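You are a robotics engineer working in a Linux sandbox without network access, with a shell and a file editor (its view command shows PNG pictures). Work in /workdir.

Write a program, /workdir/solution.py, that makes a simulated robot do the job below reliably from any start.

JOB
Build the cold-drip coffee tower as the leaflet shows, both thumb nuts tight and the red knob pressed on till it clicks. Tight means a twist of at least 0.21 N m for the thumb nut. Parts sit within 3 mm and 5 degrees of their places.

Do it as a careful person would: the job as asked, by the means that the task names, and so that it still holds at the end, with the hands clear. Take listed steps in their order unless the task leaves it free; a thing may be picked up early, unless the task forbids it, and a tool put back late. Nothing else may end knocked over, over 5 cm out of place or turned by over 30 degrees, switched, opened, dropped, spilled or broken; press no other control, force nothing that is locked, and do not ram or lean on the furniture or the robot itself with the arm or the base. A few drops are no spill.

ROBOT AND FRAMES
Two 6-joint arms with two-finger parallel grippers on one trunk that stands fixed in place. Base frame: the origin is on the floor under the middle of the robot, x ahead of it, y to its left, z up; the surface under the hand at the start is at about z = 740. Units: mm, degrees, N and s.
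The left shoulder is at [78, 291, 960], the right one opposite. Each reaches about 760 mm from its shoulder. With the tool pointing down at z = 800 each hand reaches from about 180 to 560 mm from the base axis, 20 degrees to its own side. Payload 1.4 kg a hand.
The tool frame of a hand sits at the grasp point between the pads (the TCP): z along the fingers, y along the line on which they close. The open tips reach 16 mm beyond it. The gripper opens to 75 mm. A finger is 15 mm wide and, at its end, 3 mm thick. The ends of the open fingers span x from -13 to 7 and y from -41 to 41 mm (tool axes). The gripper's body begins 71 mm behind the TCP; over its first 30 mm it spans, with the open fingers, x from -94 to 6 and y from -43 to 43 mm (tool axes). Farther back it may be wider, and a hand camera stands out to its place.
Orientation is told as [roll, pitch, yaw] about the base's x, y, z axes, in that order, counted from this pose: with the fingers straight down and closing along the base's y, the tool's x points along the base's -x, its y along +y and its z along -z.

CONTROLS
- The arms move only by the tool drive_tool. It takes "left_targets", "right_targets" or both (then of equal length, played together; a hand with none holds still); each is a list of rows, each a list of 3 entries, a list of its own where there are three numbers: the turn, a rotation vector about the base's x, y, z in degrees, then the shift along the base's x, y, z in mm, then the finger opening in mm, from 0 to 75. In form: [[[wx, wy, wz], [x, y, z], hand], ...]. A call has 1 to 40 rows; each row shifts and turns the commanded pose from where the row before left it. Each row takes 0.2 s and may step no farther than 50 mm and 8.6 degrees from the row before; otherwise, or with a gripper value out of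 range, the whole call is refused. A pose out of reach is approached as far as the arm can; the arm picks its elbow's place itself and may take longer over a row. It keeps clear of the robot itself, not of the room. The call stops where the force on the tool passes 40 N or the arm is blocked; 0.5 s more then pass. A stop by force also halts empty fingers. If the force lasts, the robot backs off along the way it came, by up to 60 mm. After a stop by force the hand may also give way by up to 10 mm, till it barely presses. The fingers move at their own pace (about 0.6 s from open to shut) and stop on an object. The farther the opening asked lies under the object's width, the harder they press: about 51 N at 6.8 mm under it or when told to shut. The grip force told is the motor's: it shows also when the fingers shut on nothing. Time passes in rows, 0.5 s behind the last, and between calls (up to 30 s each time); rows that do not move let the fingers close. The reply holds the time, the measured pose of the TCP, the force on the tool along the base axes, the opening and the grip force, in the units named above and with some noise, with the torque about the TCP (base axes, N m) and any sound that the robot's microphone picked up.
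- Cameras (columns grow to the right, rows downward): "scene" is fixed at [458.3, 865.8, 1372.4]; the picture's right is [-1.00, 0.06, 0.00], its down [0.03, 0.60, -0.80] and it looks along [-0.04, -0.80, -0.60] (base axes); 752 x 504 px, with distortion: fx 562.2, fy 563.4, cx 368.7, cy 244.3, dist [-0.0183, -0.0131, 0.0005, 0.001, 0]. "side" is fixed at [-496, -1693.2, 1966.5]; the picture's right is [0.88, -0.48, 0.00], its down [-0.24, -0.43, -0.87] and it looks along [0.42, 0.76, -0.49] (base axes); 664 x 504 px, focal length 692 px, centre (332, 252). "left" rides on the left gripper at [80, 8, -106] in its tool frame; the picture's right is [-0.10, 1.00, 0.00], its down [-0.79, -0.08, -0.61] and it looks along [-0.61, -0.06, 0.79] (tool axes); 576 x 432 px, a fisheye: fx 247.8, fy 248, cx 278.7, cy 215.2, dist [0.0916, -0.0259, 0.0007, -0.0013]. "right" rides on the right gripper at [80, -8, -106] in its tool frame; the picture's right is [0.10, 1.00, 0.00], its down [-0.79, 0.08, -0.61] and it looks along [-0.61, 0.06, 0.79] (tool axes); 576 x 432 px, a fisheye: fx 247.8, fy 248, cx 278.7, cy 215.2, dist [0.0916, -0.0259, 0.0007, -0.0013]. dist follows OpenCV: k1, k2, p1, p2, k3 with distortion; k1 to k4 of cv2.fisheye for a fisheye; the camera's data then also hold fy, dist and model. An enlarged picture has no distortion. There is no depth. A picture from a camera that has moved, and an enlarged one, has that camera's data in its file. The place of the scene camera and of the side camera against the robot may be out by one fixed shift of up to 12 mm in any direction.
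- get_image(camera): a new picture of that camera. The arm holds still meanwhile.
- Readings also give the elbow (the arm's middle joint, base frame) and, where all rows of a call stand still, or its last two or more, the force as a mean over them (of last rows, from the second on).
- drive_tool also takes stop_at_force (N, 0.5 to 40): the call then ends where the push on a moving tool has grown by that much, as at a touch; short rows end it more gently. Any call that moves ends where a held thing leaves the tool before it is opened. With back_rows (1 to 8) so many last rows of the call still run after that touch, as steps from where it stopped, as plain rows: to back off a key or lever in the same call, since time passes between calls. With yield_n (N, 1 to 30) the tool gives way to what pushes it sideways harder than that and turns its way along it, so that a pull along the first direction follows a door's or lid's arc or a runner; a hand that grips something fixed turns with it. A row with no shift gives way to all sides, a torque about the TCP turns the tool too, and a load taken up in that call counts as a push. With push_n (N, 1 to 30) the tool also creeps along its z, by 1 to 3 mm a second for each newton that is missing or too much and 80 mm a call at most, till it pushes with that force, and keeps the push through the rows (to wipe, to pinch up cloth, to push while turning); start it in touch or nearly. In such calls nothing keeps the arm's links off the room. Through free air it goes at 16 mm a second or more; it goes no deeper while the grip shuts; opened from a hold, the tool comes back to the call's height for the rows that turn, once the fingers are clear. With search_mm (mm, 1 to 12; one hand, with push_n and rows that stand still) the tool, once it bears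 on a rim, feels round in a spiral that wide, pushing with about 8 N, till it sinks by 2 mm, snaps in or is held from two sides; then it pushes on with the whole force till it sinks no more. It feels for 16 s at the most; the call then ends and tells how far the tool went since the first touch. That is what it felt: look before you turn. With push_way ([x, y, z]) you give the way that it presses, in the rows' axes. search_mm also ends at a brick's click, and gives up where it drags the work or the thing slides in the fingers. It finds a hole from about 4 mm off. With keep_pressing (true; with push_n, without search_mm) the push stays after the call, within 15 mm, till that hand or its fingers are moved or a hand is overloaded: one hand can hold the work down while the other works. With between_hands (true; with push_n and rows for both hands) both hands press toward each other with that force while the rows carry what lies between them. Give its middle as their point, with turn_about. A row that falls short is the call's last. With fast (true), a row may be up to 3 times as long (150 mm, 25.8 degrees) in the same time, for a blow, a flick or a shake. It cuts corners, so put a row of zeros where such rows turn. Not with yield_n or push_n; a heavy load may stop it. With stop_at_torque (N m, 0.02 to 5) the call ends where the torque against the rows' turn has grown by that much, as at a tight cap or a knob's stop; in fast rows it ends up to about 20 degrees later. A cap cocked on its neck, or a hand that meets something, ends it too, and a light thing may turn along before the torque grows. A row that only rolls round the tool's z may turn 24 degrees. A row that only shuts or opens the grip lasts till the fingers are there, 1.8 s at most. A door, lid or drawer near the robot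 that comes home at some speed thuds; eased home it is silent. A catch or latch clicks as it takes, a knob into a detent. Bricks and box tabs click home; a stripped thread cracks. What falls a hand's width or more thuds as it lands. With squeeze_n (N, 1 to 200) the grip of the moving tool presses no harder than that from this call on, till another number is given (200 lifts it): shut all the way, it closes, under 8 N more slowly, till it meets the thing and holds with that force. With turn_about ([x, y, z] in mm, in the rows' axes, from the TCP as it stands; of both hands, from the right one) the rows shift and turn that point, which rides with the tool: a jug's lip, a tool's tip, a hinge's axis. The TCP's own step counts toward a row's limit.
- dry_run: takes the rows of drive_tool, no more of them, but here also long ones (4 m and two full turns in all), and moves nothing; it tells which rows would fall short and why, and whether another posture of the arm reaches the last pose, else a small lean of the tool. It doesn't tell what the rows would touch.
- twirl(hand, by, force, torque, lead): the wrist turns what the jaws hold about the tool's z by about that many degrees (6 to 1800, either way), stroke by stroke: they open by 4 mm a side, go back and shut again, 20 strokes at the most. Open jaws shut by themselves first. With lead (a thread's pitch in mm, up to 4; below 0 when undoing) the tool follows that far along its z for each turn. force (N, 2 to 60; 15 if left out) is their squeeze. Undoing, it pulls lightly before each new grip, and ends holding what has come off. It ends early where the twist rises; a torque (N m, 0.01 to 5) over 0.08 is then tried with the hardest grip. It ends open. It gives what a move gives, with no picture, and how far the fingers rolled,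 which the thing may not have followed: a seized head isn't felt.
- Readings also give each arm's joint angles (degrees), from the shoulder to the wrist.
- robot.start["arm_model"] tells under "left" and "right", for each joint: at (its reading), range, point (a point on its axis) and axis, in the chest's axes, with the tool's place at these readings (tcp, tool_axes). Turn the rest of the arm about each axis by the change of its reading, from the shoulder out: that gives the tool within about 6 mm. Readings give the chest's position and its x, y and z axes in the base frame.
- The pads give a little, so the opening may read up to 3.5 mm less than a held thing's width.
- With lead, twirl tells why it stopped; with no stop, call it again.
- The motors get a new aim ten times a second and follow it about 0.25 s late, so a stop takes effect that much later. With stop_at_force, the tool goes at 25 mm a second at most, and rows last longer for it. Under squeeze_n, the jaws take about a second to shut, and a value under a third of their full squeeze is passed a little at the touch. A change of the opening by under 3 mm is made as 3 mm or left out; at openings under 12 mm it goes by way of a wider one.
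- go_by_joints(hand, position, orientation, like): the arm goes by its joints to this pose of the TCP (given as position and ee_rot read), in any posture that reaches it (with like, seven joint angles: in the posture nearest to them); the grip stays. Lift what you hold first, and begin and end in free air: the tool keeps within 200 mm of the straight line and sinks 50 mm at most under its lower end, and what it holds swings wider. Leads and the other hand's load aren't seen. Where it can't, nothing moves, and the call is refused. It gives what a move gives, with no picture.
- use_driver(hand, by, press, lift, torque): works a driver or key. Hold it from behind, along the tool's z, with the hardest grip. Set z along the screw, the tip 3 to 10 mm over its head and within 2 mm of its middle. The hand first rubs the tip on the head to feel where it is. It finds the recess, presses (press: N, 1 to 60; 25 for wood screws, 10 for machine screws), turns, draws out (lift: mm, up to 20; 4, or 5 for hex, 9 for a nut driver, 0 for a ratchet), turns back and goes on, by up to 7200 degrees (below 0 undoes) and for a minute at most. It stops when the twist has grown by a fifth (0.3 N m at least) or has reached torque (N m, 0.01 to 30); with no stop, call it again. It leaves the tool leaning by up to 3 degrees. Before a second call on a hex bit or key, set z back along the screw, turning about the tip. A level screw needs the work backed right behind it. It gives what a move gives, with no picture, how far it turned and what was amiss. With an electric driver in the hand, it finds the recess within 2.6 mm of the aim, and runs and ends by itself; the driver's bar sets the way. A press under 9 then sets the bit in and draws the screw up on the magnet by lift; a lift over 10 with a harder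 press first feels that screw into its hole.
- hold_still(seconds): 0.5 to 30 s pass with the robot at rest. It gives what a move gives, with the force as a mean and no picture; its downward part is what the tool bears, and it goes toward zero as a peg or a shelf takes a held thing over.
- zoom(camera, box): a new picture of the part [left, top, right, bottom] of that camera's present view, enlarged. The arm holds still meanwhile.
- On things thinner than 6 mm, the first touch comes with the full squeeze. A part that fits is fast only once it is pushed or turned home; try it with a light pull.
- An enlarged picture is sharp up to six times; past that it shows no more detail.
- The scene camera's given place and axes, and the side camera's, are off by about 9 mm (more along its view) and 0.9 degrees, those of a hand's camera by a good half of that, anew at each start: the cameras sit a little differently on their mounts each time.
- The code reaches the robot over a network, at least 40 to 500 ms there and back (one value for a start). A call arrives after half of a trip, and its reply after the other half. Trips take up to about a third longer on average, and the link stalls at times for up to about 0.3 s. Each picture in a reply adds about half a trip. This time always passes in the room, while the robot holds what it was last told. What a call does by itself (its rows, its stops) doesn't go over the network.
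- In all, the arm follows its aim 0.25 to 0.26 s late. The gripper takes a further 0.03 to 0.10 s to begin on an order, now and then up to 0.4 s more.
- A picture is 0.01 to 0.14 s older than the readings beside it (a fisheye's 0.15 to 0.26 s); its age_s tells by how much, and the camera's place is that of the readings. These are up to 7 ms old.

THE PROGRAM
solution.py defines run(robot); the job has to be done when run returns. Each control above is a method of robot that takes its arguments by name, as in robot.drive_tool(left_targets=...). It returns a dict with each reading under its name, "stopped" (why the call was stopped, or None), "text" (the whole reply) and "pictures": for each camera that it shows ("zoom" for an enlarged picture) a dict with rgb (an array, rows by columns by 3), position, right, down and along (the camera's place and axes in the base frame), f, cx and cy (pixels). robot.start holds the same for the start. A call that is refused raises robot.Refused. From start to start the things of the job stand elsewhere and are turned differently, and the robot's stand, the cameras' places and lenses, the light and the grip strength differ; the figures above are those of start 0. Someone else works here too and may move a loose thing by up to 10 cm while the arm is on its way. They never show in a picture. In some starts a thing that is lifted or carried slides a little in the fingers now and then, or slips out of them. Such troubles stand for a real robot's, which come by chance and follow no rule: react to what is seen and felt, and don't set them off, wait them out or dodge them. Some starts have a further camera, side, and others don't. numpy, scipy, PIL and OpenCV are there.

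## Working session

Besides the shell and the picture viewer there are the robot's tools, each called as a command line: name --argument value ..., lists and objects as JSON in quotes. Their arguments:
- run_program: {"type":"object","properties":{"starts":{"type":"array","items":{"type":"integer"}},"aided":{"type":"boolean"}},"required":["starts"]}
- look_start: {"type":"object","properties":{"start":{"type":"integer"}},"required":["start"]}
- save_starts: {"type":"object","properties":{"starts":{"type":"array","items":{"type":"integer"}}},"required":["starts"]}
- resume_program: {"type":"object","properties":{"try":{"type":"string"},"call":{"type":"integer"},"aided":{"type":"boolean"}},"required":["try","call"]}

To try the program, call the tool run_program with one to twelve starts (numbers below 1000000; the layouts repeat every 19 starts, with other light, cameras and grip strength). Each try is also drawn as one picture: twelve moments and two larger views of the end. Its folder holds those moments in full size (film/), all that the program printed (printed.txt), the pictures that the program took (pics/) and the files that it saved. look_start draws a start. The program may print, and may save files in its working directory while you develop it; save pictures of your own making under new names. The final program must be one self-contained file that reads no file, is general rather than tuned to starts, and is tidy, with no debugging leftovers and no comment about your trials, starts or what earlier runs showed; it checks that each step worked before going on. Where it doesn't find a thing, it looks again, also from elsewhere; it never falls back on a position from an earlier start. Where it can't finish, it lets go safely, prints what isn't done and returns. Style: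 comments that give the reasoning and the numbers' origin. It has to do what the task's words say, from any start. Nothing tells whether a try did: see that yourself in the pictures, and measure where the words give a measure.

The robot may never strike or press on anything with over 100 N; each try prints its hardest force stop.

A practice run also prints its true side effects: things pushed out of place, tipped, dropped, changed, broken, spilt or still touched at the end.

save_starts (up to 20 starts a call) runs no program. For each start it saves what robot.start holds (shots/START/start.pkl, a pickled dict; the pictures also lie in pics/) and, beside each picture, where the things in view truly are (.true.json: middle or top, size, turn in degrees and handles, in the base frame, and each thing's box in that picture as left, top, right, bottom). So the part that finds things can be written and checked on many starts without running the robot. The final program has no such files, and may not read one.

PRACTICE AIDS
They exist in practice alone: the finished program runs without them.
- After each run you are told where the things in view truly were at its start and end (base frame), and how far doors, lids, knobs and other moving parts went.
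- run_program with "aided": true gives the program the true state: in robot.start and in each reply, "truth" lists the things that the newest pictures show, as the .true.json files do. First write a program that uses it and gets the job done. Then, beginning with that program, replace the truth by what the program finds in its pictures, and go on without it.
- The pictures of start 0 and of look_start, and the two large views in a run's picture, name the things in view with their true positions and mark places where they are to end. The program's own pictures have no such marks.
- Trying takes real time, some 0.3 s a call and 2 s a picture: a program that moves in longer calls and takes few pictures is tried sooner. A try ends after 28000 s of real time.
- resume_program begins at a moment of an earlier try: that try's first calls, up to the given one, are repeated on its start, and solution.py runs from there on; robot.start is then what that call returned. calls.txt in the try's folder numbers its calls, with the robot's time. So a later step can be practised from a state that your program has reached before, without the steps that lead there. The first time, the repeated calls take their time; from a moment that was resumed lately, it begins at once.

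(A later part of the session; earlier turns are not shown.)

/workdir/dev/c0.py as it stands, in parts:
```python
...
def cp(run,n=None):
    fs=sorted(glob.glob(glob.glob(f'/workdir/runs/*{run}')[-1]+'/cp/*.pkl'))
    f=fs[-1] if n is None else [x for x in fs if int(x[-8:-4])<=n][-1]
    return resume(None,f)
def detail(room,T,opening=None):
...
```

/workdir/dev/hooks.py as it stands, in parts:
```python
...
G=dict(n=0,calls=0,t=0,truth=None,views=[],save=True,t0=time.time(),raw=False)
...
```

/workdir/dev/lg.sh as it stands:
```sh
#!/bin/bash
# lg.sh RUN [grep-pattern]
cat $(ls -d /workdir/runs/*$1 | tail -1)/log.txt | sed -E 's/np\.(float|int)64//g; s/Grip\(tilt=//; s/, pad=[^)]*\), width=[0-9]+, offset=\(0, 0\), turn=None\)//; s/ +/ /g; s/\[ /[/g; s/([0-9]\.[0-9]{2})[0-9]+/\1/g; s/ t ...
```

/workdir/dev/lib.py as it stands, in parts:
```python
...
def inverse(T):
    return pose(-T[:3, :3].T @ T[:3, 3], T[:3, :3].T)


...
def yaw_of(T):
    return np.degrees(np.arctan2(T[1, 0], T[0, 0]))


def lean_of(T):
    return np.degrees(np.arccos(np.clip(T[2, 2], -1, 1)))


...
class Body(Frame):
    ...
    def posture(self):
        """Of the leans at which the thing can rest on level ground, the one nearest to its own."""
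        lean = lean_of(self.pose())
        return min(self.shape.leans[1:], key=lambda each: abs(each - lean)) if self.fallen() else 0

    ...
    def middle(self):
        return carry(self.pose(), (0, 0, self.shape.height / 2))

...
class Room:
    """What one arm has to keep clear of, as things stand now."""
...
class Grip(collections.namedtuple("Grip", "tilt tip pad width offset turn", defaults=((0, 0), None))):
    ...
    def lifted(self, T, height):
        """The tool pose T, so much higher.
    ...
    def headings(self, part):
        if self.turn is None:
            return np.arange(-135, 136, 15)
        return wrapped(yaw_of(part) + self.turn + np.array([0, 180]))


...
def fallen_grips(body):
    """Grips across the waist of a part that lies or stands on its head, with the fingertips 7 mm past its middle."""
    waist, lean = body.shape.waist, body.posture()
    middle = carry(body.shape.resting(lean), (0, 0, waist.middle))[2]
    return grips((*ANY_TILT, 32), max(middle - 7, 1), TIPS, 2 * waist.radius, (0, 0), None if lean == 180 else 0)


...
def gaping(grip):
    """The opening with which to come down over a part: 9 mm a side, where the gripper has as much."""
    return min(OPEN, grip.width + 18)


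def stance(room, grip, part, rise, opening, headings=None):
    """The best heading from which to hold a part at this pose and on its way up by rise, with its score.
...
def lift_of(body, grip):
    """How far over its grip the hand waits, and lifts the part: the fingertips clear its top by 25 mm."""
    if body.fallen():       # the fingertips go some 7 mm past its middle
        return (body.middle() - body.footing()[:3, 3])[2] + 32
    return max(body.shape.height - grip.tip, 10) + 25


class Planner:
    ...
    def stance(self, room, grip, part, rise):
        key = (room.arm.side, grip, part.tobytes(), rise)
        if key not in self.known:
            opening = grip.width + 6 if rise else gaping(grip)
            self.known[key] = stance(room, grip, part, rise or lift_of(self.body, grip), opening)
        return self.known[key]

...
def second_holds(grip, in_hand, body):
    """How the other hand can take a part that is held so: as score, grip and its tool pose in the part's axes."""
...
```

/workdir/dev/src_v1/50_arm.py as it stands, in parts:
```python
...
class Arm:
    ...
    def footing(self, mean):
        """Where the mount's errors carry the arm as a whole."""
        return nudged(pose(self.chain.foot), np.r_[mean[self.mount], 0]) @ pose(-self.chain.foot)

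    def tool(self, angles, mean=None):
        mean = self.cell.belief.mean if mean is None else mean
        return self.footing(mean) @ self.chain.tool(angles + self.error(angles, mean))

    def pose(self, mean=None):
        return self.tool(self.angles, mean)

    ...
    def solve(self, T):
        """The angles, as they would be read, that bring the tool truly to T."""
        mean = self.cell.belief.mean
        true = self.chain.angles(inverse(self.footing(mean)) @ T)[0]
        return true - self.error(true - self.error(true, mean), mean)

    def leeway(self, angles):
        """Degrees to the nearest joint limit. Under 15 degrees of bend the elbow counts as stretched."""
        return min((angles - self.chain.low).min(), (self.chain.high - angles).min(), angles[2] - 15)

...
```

View /workdir/pics/m.png

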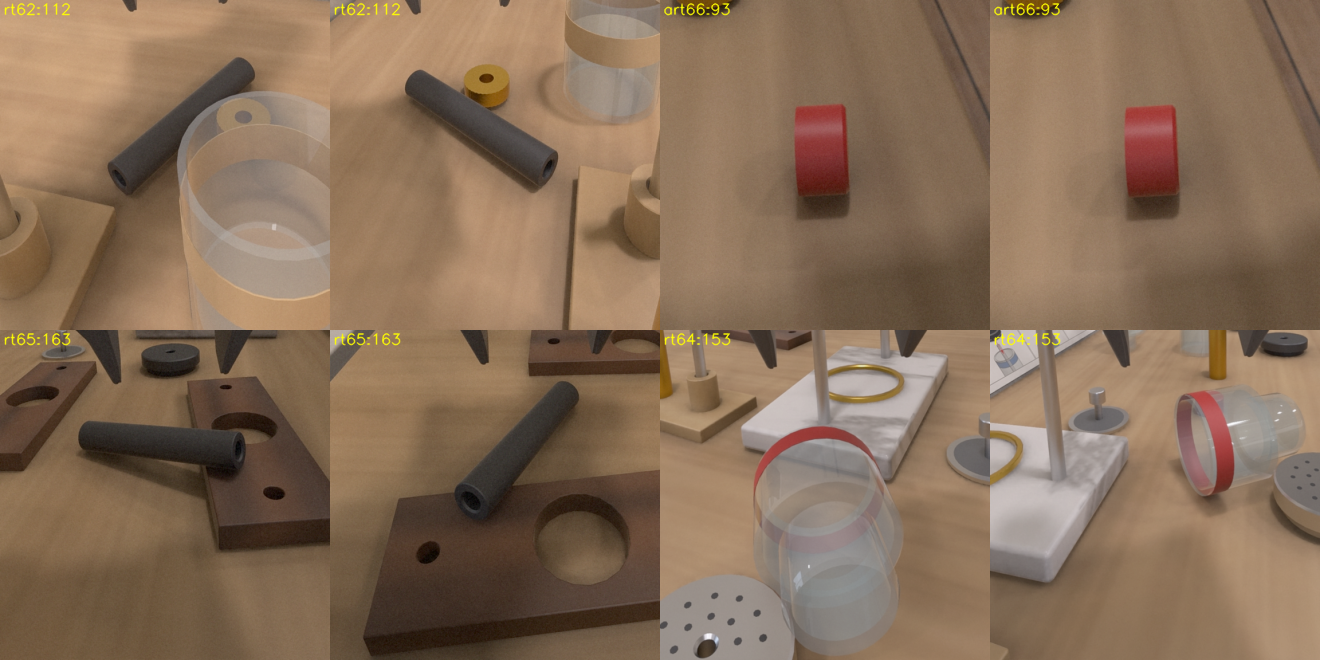

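```bash
cd /workdir/dev; cat > pk3.py <<'E'
from c0 import *
G['verbose']=0
for a in sys.argv[1:]:
    r,n,name=a.split(':'); cell,tag,_=cp(r,int(n)); body=cell.bodies[name]; F=body.footing()
    print(a,body.middle(),round(lean_of(body.pose())),'posture',body.posture(),'yaw',round(yaw_of(F)))
    g0=fallen_grips(body)[0]
    for arm,tilt in itertools.product(cell.arms,range(-60,75,10)):
        grip=g0._replace(tilt=tilt); room=Room(arm,[body],alone=True)
        for h in grip.headings(F):
            T=grip.tool(F,h); lw=[round(arm.leeway(arm.solve(grip.lifted(T,z)))) for z in (4,lift_of(body,grip))]
            if min(lw)>-3:
                sc,_=stance(room,grip,F,lift_of(body,grip),gaping(grip),[h])
                print('  ',arm.side,grip.tilt,round(h),lw,round(sc,1),detail(room,grip.lifted(T,4),gaping(grip)) if not np.isfinite(sc) else len(second_holds(grip,inverse(T)@body.pose(),body)))
E
python3 pk3.py "046_start62:148:long 2" 046_start66:93:knob; sed -n 1,75p src/50_arm.py
```

```text
046_start62:148:long 2 [590.96 202.82 747.98] 91 posture 90 yaw 153
   left 20 -27 [31, 28] -inf {'leaflet': 4.9, 'rack': 4.9, 'base': 4.9, 'long 2': 4.9, 'long 1': 4.9, 'carafe': 4.9, 'shelf 1': 4.9, 'cup': 4.9, 'mesh': 4.9, 'short 2': 4.9, 'short 1': 4.9, 'disc': 4.9, 'shelf 2': 4.9, 'collar': 4.9, 'nut 1': 4.9, 'nut 2': 4.9, 'reservoir': 4.9, 'valve': -5.5, 'lid': 4.9, 'knob': 4.9, 'other': 4.9, 'fix0': 4.9, 'fix1': 4.9, 'fix2': 4.9, 'fix3': 4.9, 'fix4': 4.9, 'fix5': 4.9, 'fix6': 4.9}
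   left 30 -27 [51, 49] -inf {'leaflet': 5.0, 'rack': 5.0, 'base': 5.0, 'long 2': 5.0, 'long 1': 5.0, 'carafe': 5.0, 'shelf 1': 5.0, 'cup': 5.0, 'mesh': 5.0, 'short 2': 5.0, 'short 1': 5.0, 'disc': 5.0, 'shelf 2': 5.0, 'collar': 5.0, 'nut 1': 5.0, 'nut 2': 5.0, 'reservoir': 5.0, 'valve': -8.9, 'lid': 5.0, 'knob': 5.0, 'other': 5.0, 'fix0': 5.0, 'fix1': 5.0, 'fix2': 5.0, 'fix3': 5.0, 'fix4': 5.0, 'fix5': 5.0, 'fix6': 5.0}
   left 40 -27 [66, 65] -inf {'leaflet': 5.0, 'rack': 5.0, 'base': 5.0, 'long 2': 5.0, 'long 1': 5.0, 'carafe': 5.0, 'shelf 1': 5.0, 'cup': 5.0, 'mesh': 5.0, 'short 2': 5.0, 'short 1': 5.0, 'disc': 5.0, 'shelf 2': 5.0, 'collar': 5.0, 'nut 1': 5.0, 'nut 2': 5.0, 'reservoir': 5.0, 'valve': -9.6, 'lid': 5.0, 'knob': 5.0, 'other': 5.0, 'fix0': 5.0, 'fix1': 5.0, 'fix2': 5.0, 'fix3': 5.0, 'fix4': 5.0, 'fix5': 5.0, 'fix6': 5.0}
   left 50 -27 [66, 69] -inf {'leaflet': 1.3, 'rack': -1.0, 'base': 1.3, 'long 2': 1.3, 'long 1': 1.3, 'carafe': 1.3, 'shelf 1': 1.3, 'cup': 1.3, 'mesh': 1.3, 'short 2': 1.3, 'short 1': 1.3, 'disc': 1.3, 'shelf 2': 1.3, 'collar': 1.3, 'nut 1': 1.3, 'nut 2': 1.3, 'reservoir': 1.3, 'valve': -10.4, 'lid': 1.3, 'knob': 1.3, 'other': 1.3, 'fix0': 1.3, 'fix1': 1.3, 'fix2': 1.3, 'fix3': 1.3, 'fix4': 1.3, 'fix5': 1.3, 'fix6': 1.3}
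   left 60 -27 [46, 52] -inf {'leaflet': -24.8, 'rack': -24.8, 'base': -24.8, 'long 2': -24.8, 'long 1': -24.8, 'carafe': -24.8, 'shelf 1': -24.8, 'cup': -24.8, 'mesh': -24.8, 'short 2': -24.8, 'short 1': -24.8, 'disc': -24.8, 'shelf 2': -24.8, 'collar': -24.8, 'nut 1': -24.8, 'nut 2': -24.8, 'reservoir': -24.8, 'valve': -24.8, 'lid': -24.8, 'knob': -24.8, 'other': -24.8, 'fix0': -24.8, 'fix1': -24.8, 'fix2': -24.8, 'fix3': -24.8, 'fix4': -24.8, 'fix5': -24.8, 'fix6': -24.8}
   left 70 -27 [26, 31] -inf {'leaflet': -49.9, 'rack': -49.9, 'base': -49.9, 'long 2': -49.9, 'long 1': -49.9, 'carafe': -49.9, 'shelf 1': -49.9, 'cup': -49.9, 'mesh': -49.9, 'short 2': -49.9, 'short 1': -49.9, 'disc': -49.9, 'shelf 2': -49.9, 'collar': -49.9, 'nut 1': -49.9, 'nut 2': -49.9, 'reservoir': -49.9, 'valve': -49.9, 'lid': -49.9, 'knob': -49.9, 'other': -49.9, 'fix0': -49.9, 'fix1': -49.9, 'fix2': -49.9, 'fix3': -49.9, 'fix4': -49.9, 'fix5': -49.9, 'fix6': -49.9}
046_start66:93:knob [249.24 175.34 753.16] 90 posture 90 yaw -6
   left -60 -6 [1, -2] -inf {'leaflet': -34.2, 'rack': -34.2, 'base': -34.2, 'long 2': -34.2, 'long 1': -34.2, 'carafe': -34.2, 'shelf 1': -34.2, 'cup': -34.2, 'mesh': -34.2, 'short 2': -34.2, 'short 1': -34.2, 'disc': -34.2, 'shelf 2': -34.4, 'collar': -34.2, 'nut 1': -34.2, 'nut 2': -34.2, 'reservoir': -34.2, 'valve': -34.2, 'lid': -34.2, 'knob': -34.2, 'other': -34.2, 'fix0': -34.2, 'fix1': -34.2, 'fix2': -34.2, 'fix3': -34.2, 'fix4': -34.2, 'fix5': -34.2, 'fix6': -34.2}
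   left -60 174 [5, 0] -inf {'leaflet': -33.1, 'rack': -33.1, 'base': -33.1, 'long 2': -33.1, 'long 1': -33.1, 'carafe': -33.1, 'shelf 1': -33.1, 'cup': -33.1, 'mesh': -33.1, 'short 2': -33.1, 'short 1': -33.1, 'disc': -33.1, 'shelf 2': -33.1, 'collar': -33.1, 'nut 1': -33.1, 'nut 2': -33.1, 'reservoir': -33.1, 'valve': -33.1, 'lid': -33.1, 'knob': -33.1, 'other': -33.1, 'fix0': -84.6, 'fix1': -33.1, 'fix2': -33.1, 'fix3': -33.1, 'fix4': -33.1, 'fix5': -33.1, 'fix6': -33.1}
   left -50 -6 [12, 8] -inf {'leaflet': -16.6, 'rack': -16.6, 'base': -16.6, 'long 2': -16.6, 'long 1': -16.6, 'carafe': -16.6, 'shelf 1': -16.6, 'cup': -16.6, 'mesh': -16.6, 'short 2': -16.6, 'short 1': -16.6, 'disc': -16.6, 'shelf 2': -16.6, 'collar': -16.6, 'nut 1': -16.6, 'nut 2': -16.6, 'reservoir': -16.6, 'valve': -16.6, 'lid': -16.6, 'knob': -16.6, 'other': -16.6, 'fix0': -16.6, 'fix1': -16.6, 'fix2': -16.6, 'fix3': -16.6, 'fix4': -16.6, 'fix5': -16.6, 'fix6': -16.6}
   left -40 -6 [23, 18] 3.6 0
   left -40 174 [-2, -2] -inf {'leaflet': 3.1, 'rack': 3.1, 'base': 3.1, 'long 2': 3.1, 'long 1': 3.1, 'carafe': 3.1, 'shelf 1': 3.1, 'cup': 3.1, 'mesh': 3.1, 'short 2': 3.1, 'short 1': 3.1, 'disc': 3.1, 'shelf 2': 3.1, 'collar': 3.1, 'nut 1': 3.1, 'nut 2': 3.1, 'reservoir': 3.1, 'valve': 3.1, 'lid': 3.1, 'knob': 3.1, 'other': 3.1, 'fix0': -54.7, 'fix1': 3.1, 'fix2': 3.1, 'fix3': -18.0, 'fix4': 3.1, 'fix5': 3.1, 'fix6': 3.1}
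   left -30 -6 [34, 24] 9.6 0
   left -20 -6 [45, 35] 10.0 0
   left -10 -6 [47, 46] 9.8 0
   left 0 -6 [37, 40] -inf {'leaflet': 10.1, 'rack': 10.1, 'base': 10.1, 'long 2': 10.1, 'long 1': 10.1, 'carafe': 10.1, 'shelf 1': 10.1, 'cup': 10.1, 'mesh': 10.1, 'short 2': 10.1, 'short 1': 10.1, 'disc': 10.1, 'shelf 2': 10.1, 'collar': 10.1, 'nut 1': 10.1, 'nut 2': 10.1, 'reservoir': 10.1, 'valve': 10.1, 'lid': 10.1, 'knob': 9.2, 'other': 10.1, 'fix0': -5.4, 'fix1': 10.1, 'fix2': 10.1, 'fix3': 10.1, 'fix4': 10.1, 'fix5': 10.1, 'fix6': 10.1}
   left 10 -6 [28, 31] -inf {'leaflet': 10.2, 'rack': 10.2, 'base': 10.2, 'long 2': 10.2, 'long 1': 10.2, 'carafe': 10.2, 'shelf 1': 10.2, 'cup': 10.2, 'mesh': 10.2, 'short 2': 10.2, 'short 1': 10.2, 'disc': 10.2, 'shelf 2': 10.2, 'collar': 10.2, 'nut 1': 10.2, 'nut 2': 10.2, 'reservoir': 10.2, 'valve': 10.2, 'lid': 10.2, 'knob': 9.2, 'other': 10.2, 'fix0': -23.9, 'fix1': 10.2, 'fix2': 10.2, 'fix3': 10.2, 'fix4': 10.2, 'fix5': 10.2, 'fix6': 10.2}
   left 20 -6 [19, 23] -inf {'leaflet': 10.2, 'rack': 10.2, 'base': 10.2, 'long 2': 10.2, 'long 1': 10.2, 'carafe': 10.2, 'shelf 1': 10.2, 'cup': 10.2, 'mesh': 10.2, 'short 2': 10.2, 'short 1': 10.2, 'disc': 10.2, 'shelf 2': 10.2, 'collar': 10.2, 'nut 1': 10.2, 'nut 2': 10.2, 'reservoir': 10.2, 'valve': 10.2, 'lid': 10.2, 'knob': 9.2, 'other': 10.2, 'fix0': -45.5, 'fix1': 10.2, 'fix2': 10.2, 'fix3': 10.2, 'fix4': 10.2, 'fix5': 10.2, 'fix6': 10.2}
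   left 30 -6 [11, 15] -inf {'leaflet': 10.2, 'rack': 10.2, 'base': 10.2, 'long 2': 10.2, 'long 1': 10.2, 'carafe': 10.2, 'shelf 1': 10.2, 'cup': 10.2, 'mesh': 10.2, 'short 2': 10.2, 'short 1': 10.2, 'disc': 10.2, 'shelf 2': 10.2, 'collar': 10.2, 'nut 1': 10.2, 'nut 2': 10.2, 'reservoir': 10.2, 'valve': 10.2, 'lid': 10.2, 'knob': 9.2, 'other': 10.2, 'fix0': -52.5, 'fix1': 10.2, 'fix2': 10.2, 'fix3': 10.2, 'fix4': 10.2, 'fix5': 10.2, 'fix6': 10.2}
   left 40 -6 [3, 7] -inf {'leaflet': 10.2, 'rack': 10.2, 'base': 10.2, 'long 2': 10.2, 'long 1': 10.2, 'carafe': 10.2, 'shelf 1': 10.2, 'cup': 10.2, 'mesh': 10.2, 'short 2': 10.2, 'short 1': 10.2, 'disc': 10.2, 'shelf 2': 10.2, 'collar': 10.2, 'nut 1': 10.2, 'nut 2': 10.2, 'reservoir': 10.2, 'valve': 10.2, 'lid': 10.2, 'knob': 9.2, 'other': 10.2, 'fix0': -54.6, 'fix1': 10.2, 'fix2': 10.2, 'fix3': 1.4, 'fix4': 10.2, 'fix5': 10.2, 'fix6': 10.2}
   right -60 174 [21, 25] -inf {'leaflet': -33.1, 'rack': -33.1, 'base': -33.1, 'long 2': -33.1, 'long 1': -33.1, 'carafe': -33.1, 'shelf 1': -33.1, 'cup': -33.1, 'mesh': -33.1, 'short 2': -33.1, 'short 1': -33.1, 'disc': -33.1, 'shelf 2': -33.1, 'collar': -33.1, 'nut 1': -33.1, 'nut 2': -33.1, 'reservoir': -33.1, 'valve': -33.1, 'lid': -33.1, 'knob': -33.1, 'other': -33.1, 'fix0': -84.6, 'fix1': -33.1, 'fix2': -33.1, 'fix3': -40.2, 'fix4': -33.1, 'fix5': -33.1, 'fix6': -33.1}
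   right -50 174 [28, 29] -inf {'leaflet': -15.4, 'rack': -15.4, 'base': -15.4, 'long 2': -15.4, 'long 1': -15.4, 'carafe': -15.4, 'shelf 1': -15.4, 'cup': -15.4, 'mesh': -15.4, 'short 2': -15.4, 'short 1': -15.4, 'disc': -15.4, 'shelf 2': -15.4, 'collar': -15.4, 'nut 1': -15.4, 'nut 2': -15.4, 'reservoir': -15.4, 'valve': -15.4, 'lid': -15.4, 'knob': -15.4, 'other': -20.3, 'fix0': -77.4, 'fix1': -15.4, 'fix2': -15.4, 'fix3': -31.1, 'fix4': -15.4, 'fix5': -15.4, 'fix6': -15.4}
   right -40 174 [30, 30] -inf {'leaflet': 3.1, 'rack': 3.1, 'base': 3.1, 'long 2': 3.1, 'long 1': 3.1, 'carafe': 3.1, 'shelf 1': 3.1, 'cup': 3.1, 'mesh': 3.1, 'short 2': 3.1, 'short 1': 3.1, 'disc': 3.1, 'shelf 2': 3.1, 'collar': 3.1, 'nut 1': 3.1, 'nut 2': 3.1, 'reservoir': 3.1, 'valve': 3.1, 'lid': 3.1, 'knob': 3.1, 'other': -25.6, 'fix0': -54.7, 'fix1': 3.1, 'fix2': 3.1, 'fix3': -34.7, 'fix4': 3.1, 'fix5': 3.1, 'fix6': 3.1}
   right -30 174 [27, 27] -inf {'leaflet': 10.2, 'rack': 10.2, 'base': 10.2, 'long 2': 10.2, 'long 1': 10.2, 'carafe': 10.2, 'shelf 1': 10.2, 'cup': 10.2, 'mesh': 10.2, 'short 2': 10.2, 'short 1': 10.2, 'disc': 10.2, 'shelf 2': 10.2, 'collar': 10.2, 'nut 1': 10.2, 'nut 2': 10.2, 'reservoir': 10.2, 'valve': 10.2, 'lid': 10.2, 'knob': 9.2, 'other': -15.8, 'fix0': -54.4, 'fix1': 10.2, 'fix2': 10.2, 'fix3': -18.4, 'fix4': 10.2, 'fix5': 10.2, 'fix6': 10.2}
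   right -20 174 [24, 26] -inf {'leaflet': 10.2, 'rack': 10.2, 'base': 10.2, 'long 2': 10.2, 'long 1': 10.2, 'carafe': 10.2, 'shelf 1': 10.2, 'cup': 10.2, 'mesh': 10.2, 'short 2': 10.2, 'short 1': 10.2, 'disc': 10.2, 'shelf 2': 10.2, 'collar': 10.2, 'nut 1': 10.2, 'nut 2': 10.2, 'reservoir': 10.2, 'valve': 10.2, 'lid': 10.2, 'knob': 9.2, 'other': -19.1, 'fix0': -52.2, 'fix1': 10.2, 'fix2': 10.2, 'fix3': 4.0, 'fix4': 10.2, 'fix5': 10.2, 'fix6': 10.2}
   right -10 174 [21, 21] -inf {'leaflet': 10.2, 'rack': 10.2, 'base': 10.2, 'long 2': 10.2, 'long 1': 10.2, 'carafe': 10.2, 'shelf 1': 10.2, 'cup': 10.2, 'mesh': 10.2, 'short 2': 10.2, 'short 1': 10.2, 'disc': 10.2, 'shelf 2': 10.2, 'collar': 10.2, 'nut 1': 10.2, 'nut 2': 10.2, 'reservoir': 10.2, 'valve': 10.2, 'lid': 10.2, 'knob': 9.2, 'other': -47.7, 'fix0': -42.1, 'fix1': 10.2, 'fix2': 10.2, 'fix3': 10.2, 'fix4': 10.2, 'fix5': 10.2, 'fix6': 10.2}
   right 0 174 [17, 17] -inf {'leaflet': 10.1, 'rack': 10.1, 'base': 10.1, 'long 2': 10.1, 'long 1': 10.1, 'carafe': 10.1, 'shelf 1': 10.1, 'cup': 10.1, 'mesh': 10.1, 'short 2': 10.1, 'short 1': 10.1, 'disc': 10.1, 'shelf 2': 10.1, 'collar': 10.1, 'nut 1': 10.1, 'nut 2': 10.1, 'reservoir': 10.1, 'valve': 10.1, 'lid': 10.1, 'knob': 9.2, 'other': -45.3, 'fix0': -28.8, 'fix1': 10.1, 'fix2': 10.1, 'fix3': 10.1, 'fix4': 10.1, 'fix5': 10.1, 'fix6': 10.1}
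   right 10 -6 [18, 13] -inf {'leaflet': 10.2, 'rack': 10.2, 'base': 10.2, 'long 2': 10.2, 'long 1': 10.2, 'carafe': 10.2, 'shelf 1': 10.2, 'cup': 10.2, 'mesh': 10.2, 'short 2': 10.2, 'short 1': 10.2, 'disc': 10.2, 'shelf 2': 10.2, 'collar': 10.2, 'nut 1': 10.2, 'nut 2': 10.2, 'reservoir': 10.2, 'valve': 10.2, 'lid': 10.2, 'knob': 9.2, 'other': -45.9, 'fix0': -23.9, 'fix1': 10.2, 'fix2': 10.2, 'fix3': 10.2, 'fix4': 10.2, 'fix5': 10.2, 'fix6': 10.2}
   right 10 174 [13, 11] -inf {'leaflet': 10.1, 'rack': 10.1, 'base': 10.1, 'long 2': 10.1, 'long 1': 10.1, 'carafe': 10.1, 'shelf 1': 10.1, 'cup': 10.1, 'mesh': 10.1, 'short 2': 10.1, 'short 1': 10.1, 'disc': 10.1, 'shelf 2': 10.1, 'collar': 10.1, 'nut 1': 10.1, 'nut 2': 10.1, 'reservoir': 10.1, 'valve': 10.1, 'lid': 10.1, 'knob': 9.2, 'other': -43.6, 'fix0': -15.3, 'fix1': 10.1, 'fix2': 10.1, 'fix3': 10.1, 'fix4': 10.1, 'fix5': 10.1, 'fix6': 10.1}
   right 20 -6 [26, 22] -inf {'leaflet': 10.2, 'rack': 10.2, 'base': 10.2, 'long 2': 10.2, 'long 1': 10.2, 'carafe': 10.2, 'shelf 1': 10.2, 'cup': 10.2, 'mesh': 10.2, 'short 2': 10.2, 'short 1': 10.2, 'disc': 10.2, 'shelf 2': 10.2, 'collar': 10.2, 'nut 1': 10.2, 'nut 2': 10.2, 'reservoir': 10.2, 'valve': 10.2, 'lid': 10.2, 'knob': 9.2, 'other': -49.6, 'fix0': -45.5, 'fix1': 10.2, 'fix2': 10.2, 'fix3': 10.2, 'fix4': 10.2, 'fix5': 10.2, 'fix6': 10.2}
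   right 30 -6 [31, 27] -inf {'leaflet': 10.2, 'rack': 10.2, 'base': 10.2, 'long 2': 10.2, 'long 1': 10.2, 'carafe': 10.2, 'shelf 1': 10.2, 'cup': 10.2, 'mesh': 10.2, 'short 2': 10.2, 'short 1': 10.2, 'disc': 10.2, 'shelf 2': 10.2, 'collar': 10.2, 'nut 1': 10.2, 'nut 2': 10.2, 'reservoir': 10.2, 'valve': 10.2, 'lid': 10.2, 'knob': 9.2, 'other': -42.8, 'fix0': -52.5, 'fix1': 10.2, 'fix2': 10.2, 'fix3': 10.2, 'fix4': 10.2, 'fix5': 10.2, 'fix6': 10.2}
   right 40 -6 [34, 30] -inf {'leaflet': 10.2, 'rack': 10.2, 'base': 10.2, 'long 2': 10.2, 'long 1': 10.2, 'carafe': 10.2, 'shelf 1': 10.2, 'cup': 10.2, 'mesh': 10.2, 'short 2': 10.2, 'short 1': 10.2, 'disc': 10.2, 'shelf 2': 10.2, 'collar': 10.2, 'nut 1': 10.2, 'nut 2': 10.2, 'reservoir': 10.2, 'valve': 10.2, 'lid': 10.2, 'knob': 9.2, 'other': -44.0, 'fix0': -54.6, 'fix1': 10.2, 'fix2': 10.2, 'fix3': 10.2, 'fix4': 10.2, 'fix5': 10.2, 'fix6': 10.2}
   right 50 -6 [34, 31] -inf {'leaflet': 9.2, 'rack': 9.2, 'base': 9.2, 'long 2': 9.2, 'long 1': 9.2, 'carafe': 9.2, 'shelf 1': 9.2, 'cup': 9.2, 'mesh': 9.2, 'short 2': 9.2, 'short 1': 9.2, 'disc': 9.2, 'shelf 2': 9.2, 'collar': 9.2, 'nut 1': 9.2, 'nut 2': 9.2, 'reservoir': 9.2, 'valve': 9.2, 'lid': 9.2, 'knob': 9.2, 'other': -17.9, 'fix0': -52.4, 'fix1': 9.2, 'fix2': 9.2, 'fix3': 2.1, 'fix4': 9.2, 'fix5': 9.2, 'fix6': 9.2}
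   right 60 -6 [30, 30] -inf {'leaflet': -16.9, 'rack': -16.9, 'base': -16.9, 'long 2': -16.9, 'long 1': -16.9, 'carafe': -16.9, 'shelf 1': -16.9, 'cup': -16.9, 'mesh': -16.9, 'short 2': -16.9, 'short 1': -16.9, 'disc': -16.9, 'shelf 2': -16.9, 'collar': -16.9, 'nut 1': -16.9, 'nut 2': -16.9, 'reservoir': -16.9, 'valve': -16.9, 'lid': -16.9, 'knob': -16.9, 'other': -19.9, 'fix0': -50.2, 'fix1': -16.9, 'fix2': -16.9, 'fix3': -19.3, 'fix4': -16.9, 'fix5': -16.9, 'fix6': -16.9}
   right 70 -6 [19, 19] -inf {'leaflet': -42.1, 'rack': -42.1, 'base': -42.1, 'long 2': -42.1, 'long 1': -42.1, 'carafe': -42.1, 'shelf 1': -42.1, 'cup': -42.1, 'mesh': -42.1, 'short 2': -42.1, 'short 1': -42.1, 'disc': -42.1, 'shelf 2': -42.1, 'collar': -42.1, 'nut 1': -42.1, 'nut 2': -42.1, 'reservoir': -42.1, 'valve': -42.1, 'lid': -42.1, 'knob': -42.1, 'other': -42.1, 'fix0': -56.1, 'fix1': -42.1, 'fix2': -42.1, 'fix3': -42.1, 'fix4': -42.1, 'fix5': -42.1, 'fix6': -42.1}
# ---------------------------------------------------------------------------
# The arms
# ---------------------------------------------------------------------------

class Arm:
    """One arm. Its methods take and give true poses; only read and aim are as the motors tell.

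    The true joint angles differ from the read ones by an offset, a part that grows with
    the angle (sag), and play that changes as the joint moves; and the arm's foot sits
    shifted and leaning. The belief holds all four.
    """

    MIDDLE = np.array([0, 10, 100, 40, 0, 0])               # angles of a usual working posture
    SAG = np.array([0, 0.25, 0, -0.25, -0.4, 0])            # degrees per radian that gravity adds, as measured
    PLAY = np.array([0.15, 0.15, 0.15, 0.3, 0.3, 0.3])      # what the other errors leave unexplained

    def __init__(self, cell, side):
        start, belief = cell.robot.start, cell.belief
        self.cell, self.side, self.sign = cell, side, 1 if side == "left" else -1
        self.chain = Chain(start["arm_model"][side], start["chest position"])
        self.offset, self.sag = belief.add([0.8, 1, 0.8, 2.5, 2.5, 3.5]), belief.add([0.25] * 6)
        self.play, self.mount = belief.add(self.PLAY), belief.add([9, 4, 2.5, 0.4, 1.2])
        self.angles = self.chain.angles(self.chain.start)[0]
        self.note(start)
        self.aim, self.opening, self.held, self.grip = self.read, OPEN, None, None
        self.camera = Camera(self, start["pictures"][side])
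        self.fingers = Frame(belief)
        self.fingers.put(self, np.eye(4), [0.1, 0.1, 0.1, 0.05, 0.05, 0.05])

    def note(self, reply):
        roll, pitch, yaw = reply[self.side + "_ee_rot"]
        R = rot((0, 0, yaw)) @ rot((0, pitch, 0)) @ rot((roll, 0, 0)) @ DOWN
        self.note_pose(pose(reply[self.side + "_position"], R))
        self.width, self.twist = reply[self.side + "_grip_width"], reply[self.side + "_torque"][2]
        self.force = np.array(reply.get(self.side + "_mean force", reply[self.side + "_contact_force"]))

    def note_pose(self, read):
        angles = self.chain.angles(read)[0]
        self.cell.belief.fade(self.play, np.exp(-np.abs(angles - self.angles) / 15), self.PLAY)
        self.read, self.angles = read, angles

    def error(self, angles, mean):
        return mean[self.offset] + mean[self.play] + (self.SAG + mean[self.sag]) * np.radians(angles - self.MIDDLE)

    def footing(self, mean):
        """Where the mount's errors carry the arm as a whole."""
        return nudged(pose(self.chain.foot), np.r_[mean[self.mount], 0]) @ pose(-self.chain.foot)

    def tool(self, angles, mean=None):
        mean = self.cell.belief.mean if mean is None else mean
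        return self.footing(mean) @ self.chain.tool(angles + self.error(angles, mean))

    def pose(self, mean=None):
        return self.tool(self.angles, mean)

    def slots(self):
        return np.r_[self.offset, self.sag, self.play, self.mount]

    def doubt(self, shift, turn):
        """The tool may be off by more than its play explains: the shift by the arm, the turn by the wrist."""
        self.cell.belief.loosen(self.play, np.repeat([shift / 8, turn / 2], 3))

    def holds(self):
        """Whether the jaws stand at the width of the gripped part; the pads give by up to 3.5 mm."""
        return -5 < self.width - self.grip.width < 2.5

    def placing(self, place, heading):
        """The tool pose, at this heading, that holds the held part upright at the place. A slab takes its turn too."""
        hand = inverse(self.held.relative())
        turn = heading - np.degrees(np.arctan2(-hand[0, 1], hand[1, 1]))
        if self.held.shape.slab:
            turn += wrapped(yaw_of(place) - turn, 180)
        return pose(place[:3, 3], rot((0, 0, turn))) @ hand

    def solve(self, T):
```

```bash
cd /workdir/dev; W=135 ./lg.sh 046_start64 | awk -F'[][ ]' '$2>=153 && $2<=228' | grep -vE "examine|CP|take miss|fingers| sighting" | awk '!/\] v / || /BAD|cup|reserv/' | sed 's/truth.*base.*//' | head -48
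```

```text
[153 r444] v 61 L cup ok q0.86 s0.9 n272 d[-0.9 -1.9 1.1] [-1.6 0.6 0.2]
[153 r444] v 62 L cup ok q0.97 s1.1 n208 d[0.1 0.2 -0.4] [0. -0.4 0.7]
[153 r444] found cup [441.34 79.2 768.62] 90 
[153 r446] relocate cup [469.23 96.83] [400. 140.] 0.0 20.66 left (55, tip=44, (-45), (-30))
[156 r452] v 63 L cup ok q0.73 s2.1 n248 d[2.6 -3. 0.5] [0. -0.8 0.1]
[156 r452] v 63 L cup ok q0.78 s2.6 n248 d[3.1 -3.1 0.7] [-0.1 -1.1 0.2]
[156 r453] v 63 L cup ok q0.79 s0.4 n249 d[0.3 -0. 0. ] [0. -0.2 0.1]
[159 r456] v 64 L cup ok q0.85 s1.6 n208 d[0.5 -0.7 1.3] [-0. -0.2 -0. ]
[163 r460] closed 55.9 [-0.04 0.24 -0.28 -0.36 -0.24 -0.2 ]
[166 r469] v 65 L cup ok q0.89 s2.0 n154 d[-1.7 -0.2 1.3] [-0.7 0.1 0. ]
[171 r477] set down at [400.08 140.2 737.35] 1.35
[174 r480] v 66 L cup ok q0.30 s2.6 n310 d[-0.4 10.7 -0.2] [0.3 0.1 0.2]
[174 r480] v 66 L cup ok q0.32 s1.3 n310 d[2.2 11.1 -0.9] [-0. 0.3 0.6]
[174 r480] v 66 L cup BAD q0.24 s3.3 n306 d[29.1 20.5 2.1] [0.1 -0.5 0.4]
[174 r480] TROUBLE cup the cup does not stand where it was put 
[180 r504] v 68 L cup ok q0.96 s1.0 n230 d[0.4 1.3 0. ] [0.4 0.1 0. ]
[180 r504] v 69 L cup ok q0.95 s2.7 n246 d[-0.1 3.7 -0.8] [0.1 0.5 0.3]
[180 r504] found cup [316.52 212.9 773.07] 0 
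[180 r504] DONE cup [316.52 212.9 773.07] 
[183 r510] v 70 R reservoir ok q0.95 s0.9 n260 d[0.3 -0.1 0.2] [-0. 0.2 0. ]
[186 r513] v 71 R reservoir ok q0.97 s1.5 n270 d[-1. -1.6 -0.1] [-0. 0.1 0. ]
[190 r517] closed 55.1 [0.61 -0.2 -0.21 -0.03 -0.35 0.09]
[192 r524] dropping reservoir [453.64 161.32 972.23] 10.56 19.40
[193 r525] SOUND heard thud
[201 r558] v 73 L reservoir ok q0.98 s0.9 n231 d[0.7 2.6 1.1] [1.8 -0.6 0.5]
[201 r558] v 74 L reservoir ok q0.94 s0.7 n136 d[-0.1 -0. 0. ] [0.1 0.2 0.5]
[201 r558] found reservoir [333.29 131.38 768.46] 90 
[201 r558] relocate reservoir [300.96 109.57] [340. -40.] 0.0 13.06 left (65, tip=52, (105), (-45))
[204 r564] v 75 L reservoir ok q0.97 s2.1 n204 d[-1.7 2.6 -1.3] [-0.2 0.7 0.6]
[207 r567] v 76 L reservoir ok q0.92 s1.0 n185 d[-0.4 0.8 -0.6] [0.1 0.2 0.1]
[212 r571] closed 54.8 [0.84 0.27 -0.05 0.62 -0.65 0.71]
[215 r579] v 77 L reservoir ok q0.96 s2.2 n129 d[0.9 0.7 0.6] [0.5 0.2 -0.1]
[218 r584] set down at [339.36 -38.23 736.28] 0.96
[221 r587] v 78 L reservoir BAD q0.24 s2.2 n256 d[-5.8 -3.4 -4.3] [-0.1 0.9 -0.1]
[221 r587] v 78 L reservoir BAD q0.48 s5.5 n256 d[-20. -56.1 -1.8] [-0.2 0.4 -1.7]
[221 r587] TROUBLE reservoir the reservoir does not stand where it was put 
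[228 r629] v 80 R reservoir ok q0.88 s1.2 n160 d[1.1 3.4 -0.6] [-0.9 -0.8 0.5]
[228 r629] v 81 R reservoir ok q0.89 s1.8 n146 d[-0.4 4.2 0.2] [0.1 0. 0.2]
[228 r629] found reservoir [402.07 -159.92 772.76] 57 
[228 r631] relocate reservoir [370.59 -168.97] [340. -100.] 0.0 12.55 left (55, tip=52, (-60), (-60))
```

```bash
cd /workdir/dev; python3 sv.py 046_start64 63 65 66 75 77 78; cat ../runs/046_start64/calls.txt | sed -n '167,174p;216,221p' | cut -c1-200; grep -n "def go" -A40 src/50_arm.py | head -70
```

```text
167 330.2 s drive_tool
168 331.4 s drive_tool
169 334.0 s drive_tool
170 335.3 s drive_tool
171 337.1 s drive_tool
172 338.6 s drive_tool
173 340.5 s drive_tool
174 340.6 s zoom
216 458.2 s drive_tool
217 459.5 s drive_tool
218 461.3 s drive_tool
219 462.8 s drive_tool
220 464.6 s drive_tool
221 464.8 s zoom
98:    def go(self, T, step=25, rest=2, **options):
99-        return self.cell.drive({self: self.line(T, step)}, rest, **options)
100-
101-    def trust(self):
102-        """Count further moves from where the tool is, which takes out the soft joints' droop."""
103-        self.aim = self.read
104-
105-    def settle(self, T, within=1.5, tries=3):
106-        """Bring the tool to T in free air. Friction leaves each try about a millimetre off."""
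107-        for _ in range(tries):
108-            distance, angle = gap(self.pose(), T)
109-            if distance < within and angle < within:
110-                return
111-            self.trust()
112-            self.go(T)
113-
114-    def aside(self, shift, point):
115-        """The aim that shifts a point, given in tool axes, by the first three joints alone.
116-
117-        The wrist sticks over its first 0.6 degrees, which would spoil a small move by 2 mm.
118-        """
119-        angles, steps = self.chain.angles(self.aim)[0], np.eye(6)[:3]
120-        slopes = [carry(self.chain.tool(angles + step), point) - carry(self.aim, point) for step in 0.01 * steps]
121-        return self.chain.tool(angles + 0.01 * np.linalg.solve(np.transpose(slopes), shift) @ steps)
122-
123-    def nudge(self, shift, point=None, **options):
124-        """Shift the TCP, or another point that rides with the tool, by a few millimetres."""
125-        point = np.zeros(3) if point is None else carry(inverse(self.pose()), point)
126-        return self.cell.drive({self: between(self.aim, self.aside(shift, point), 3, 6)}, **options)
127-
128-    def wriggle(self, shift, point, sway, turn):
129-        """Make a nudge slowly, while the point sways by so many mm and the tool turns to and fro about it.
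130-
131-        The three swings have different periods, so that they meet in ever new ways, and all end together.
132-        """
133-        point, up, path = carry(inverse(self.pose()), point), self.pose()[2, :3], []
134-        for row in range(1, 37):
135-            x, y, yaw = np.sin(2 * np.pi * row / np.array([9, 12, 6])) * (sway, sway, turn)
136-            T = self.aside(np.sqrt(row / 36) * shift + (x, y, 0), point)
137-            path.append(T @ pose(point, rot(yaw * up)) @ pose(-point))
138-        return self.cell.drive({self: path})
```

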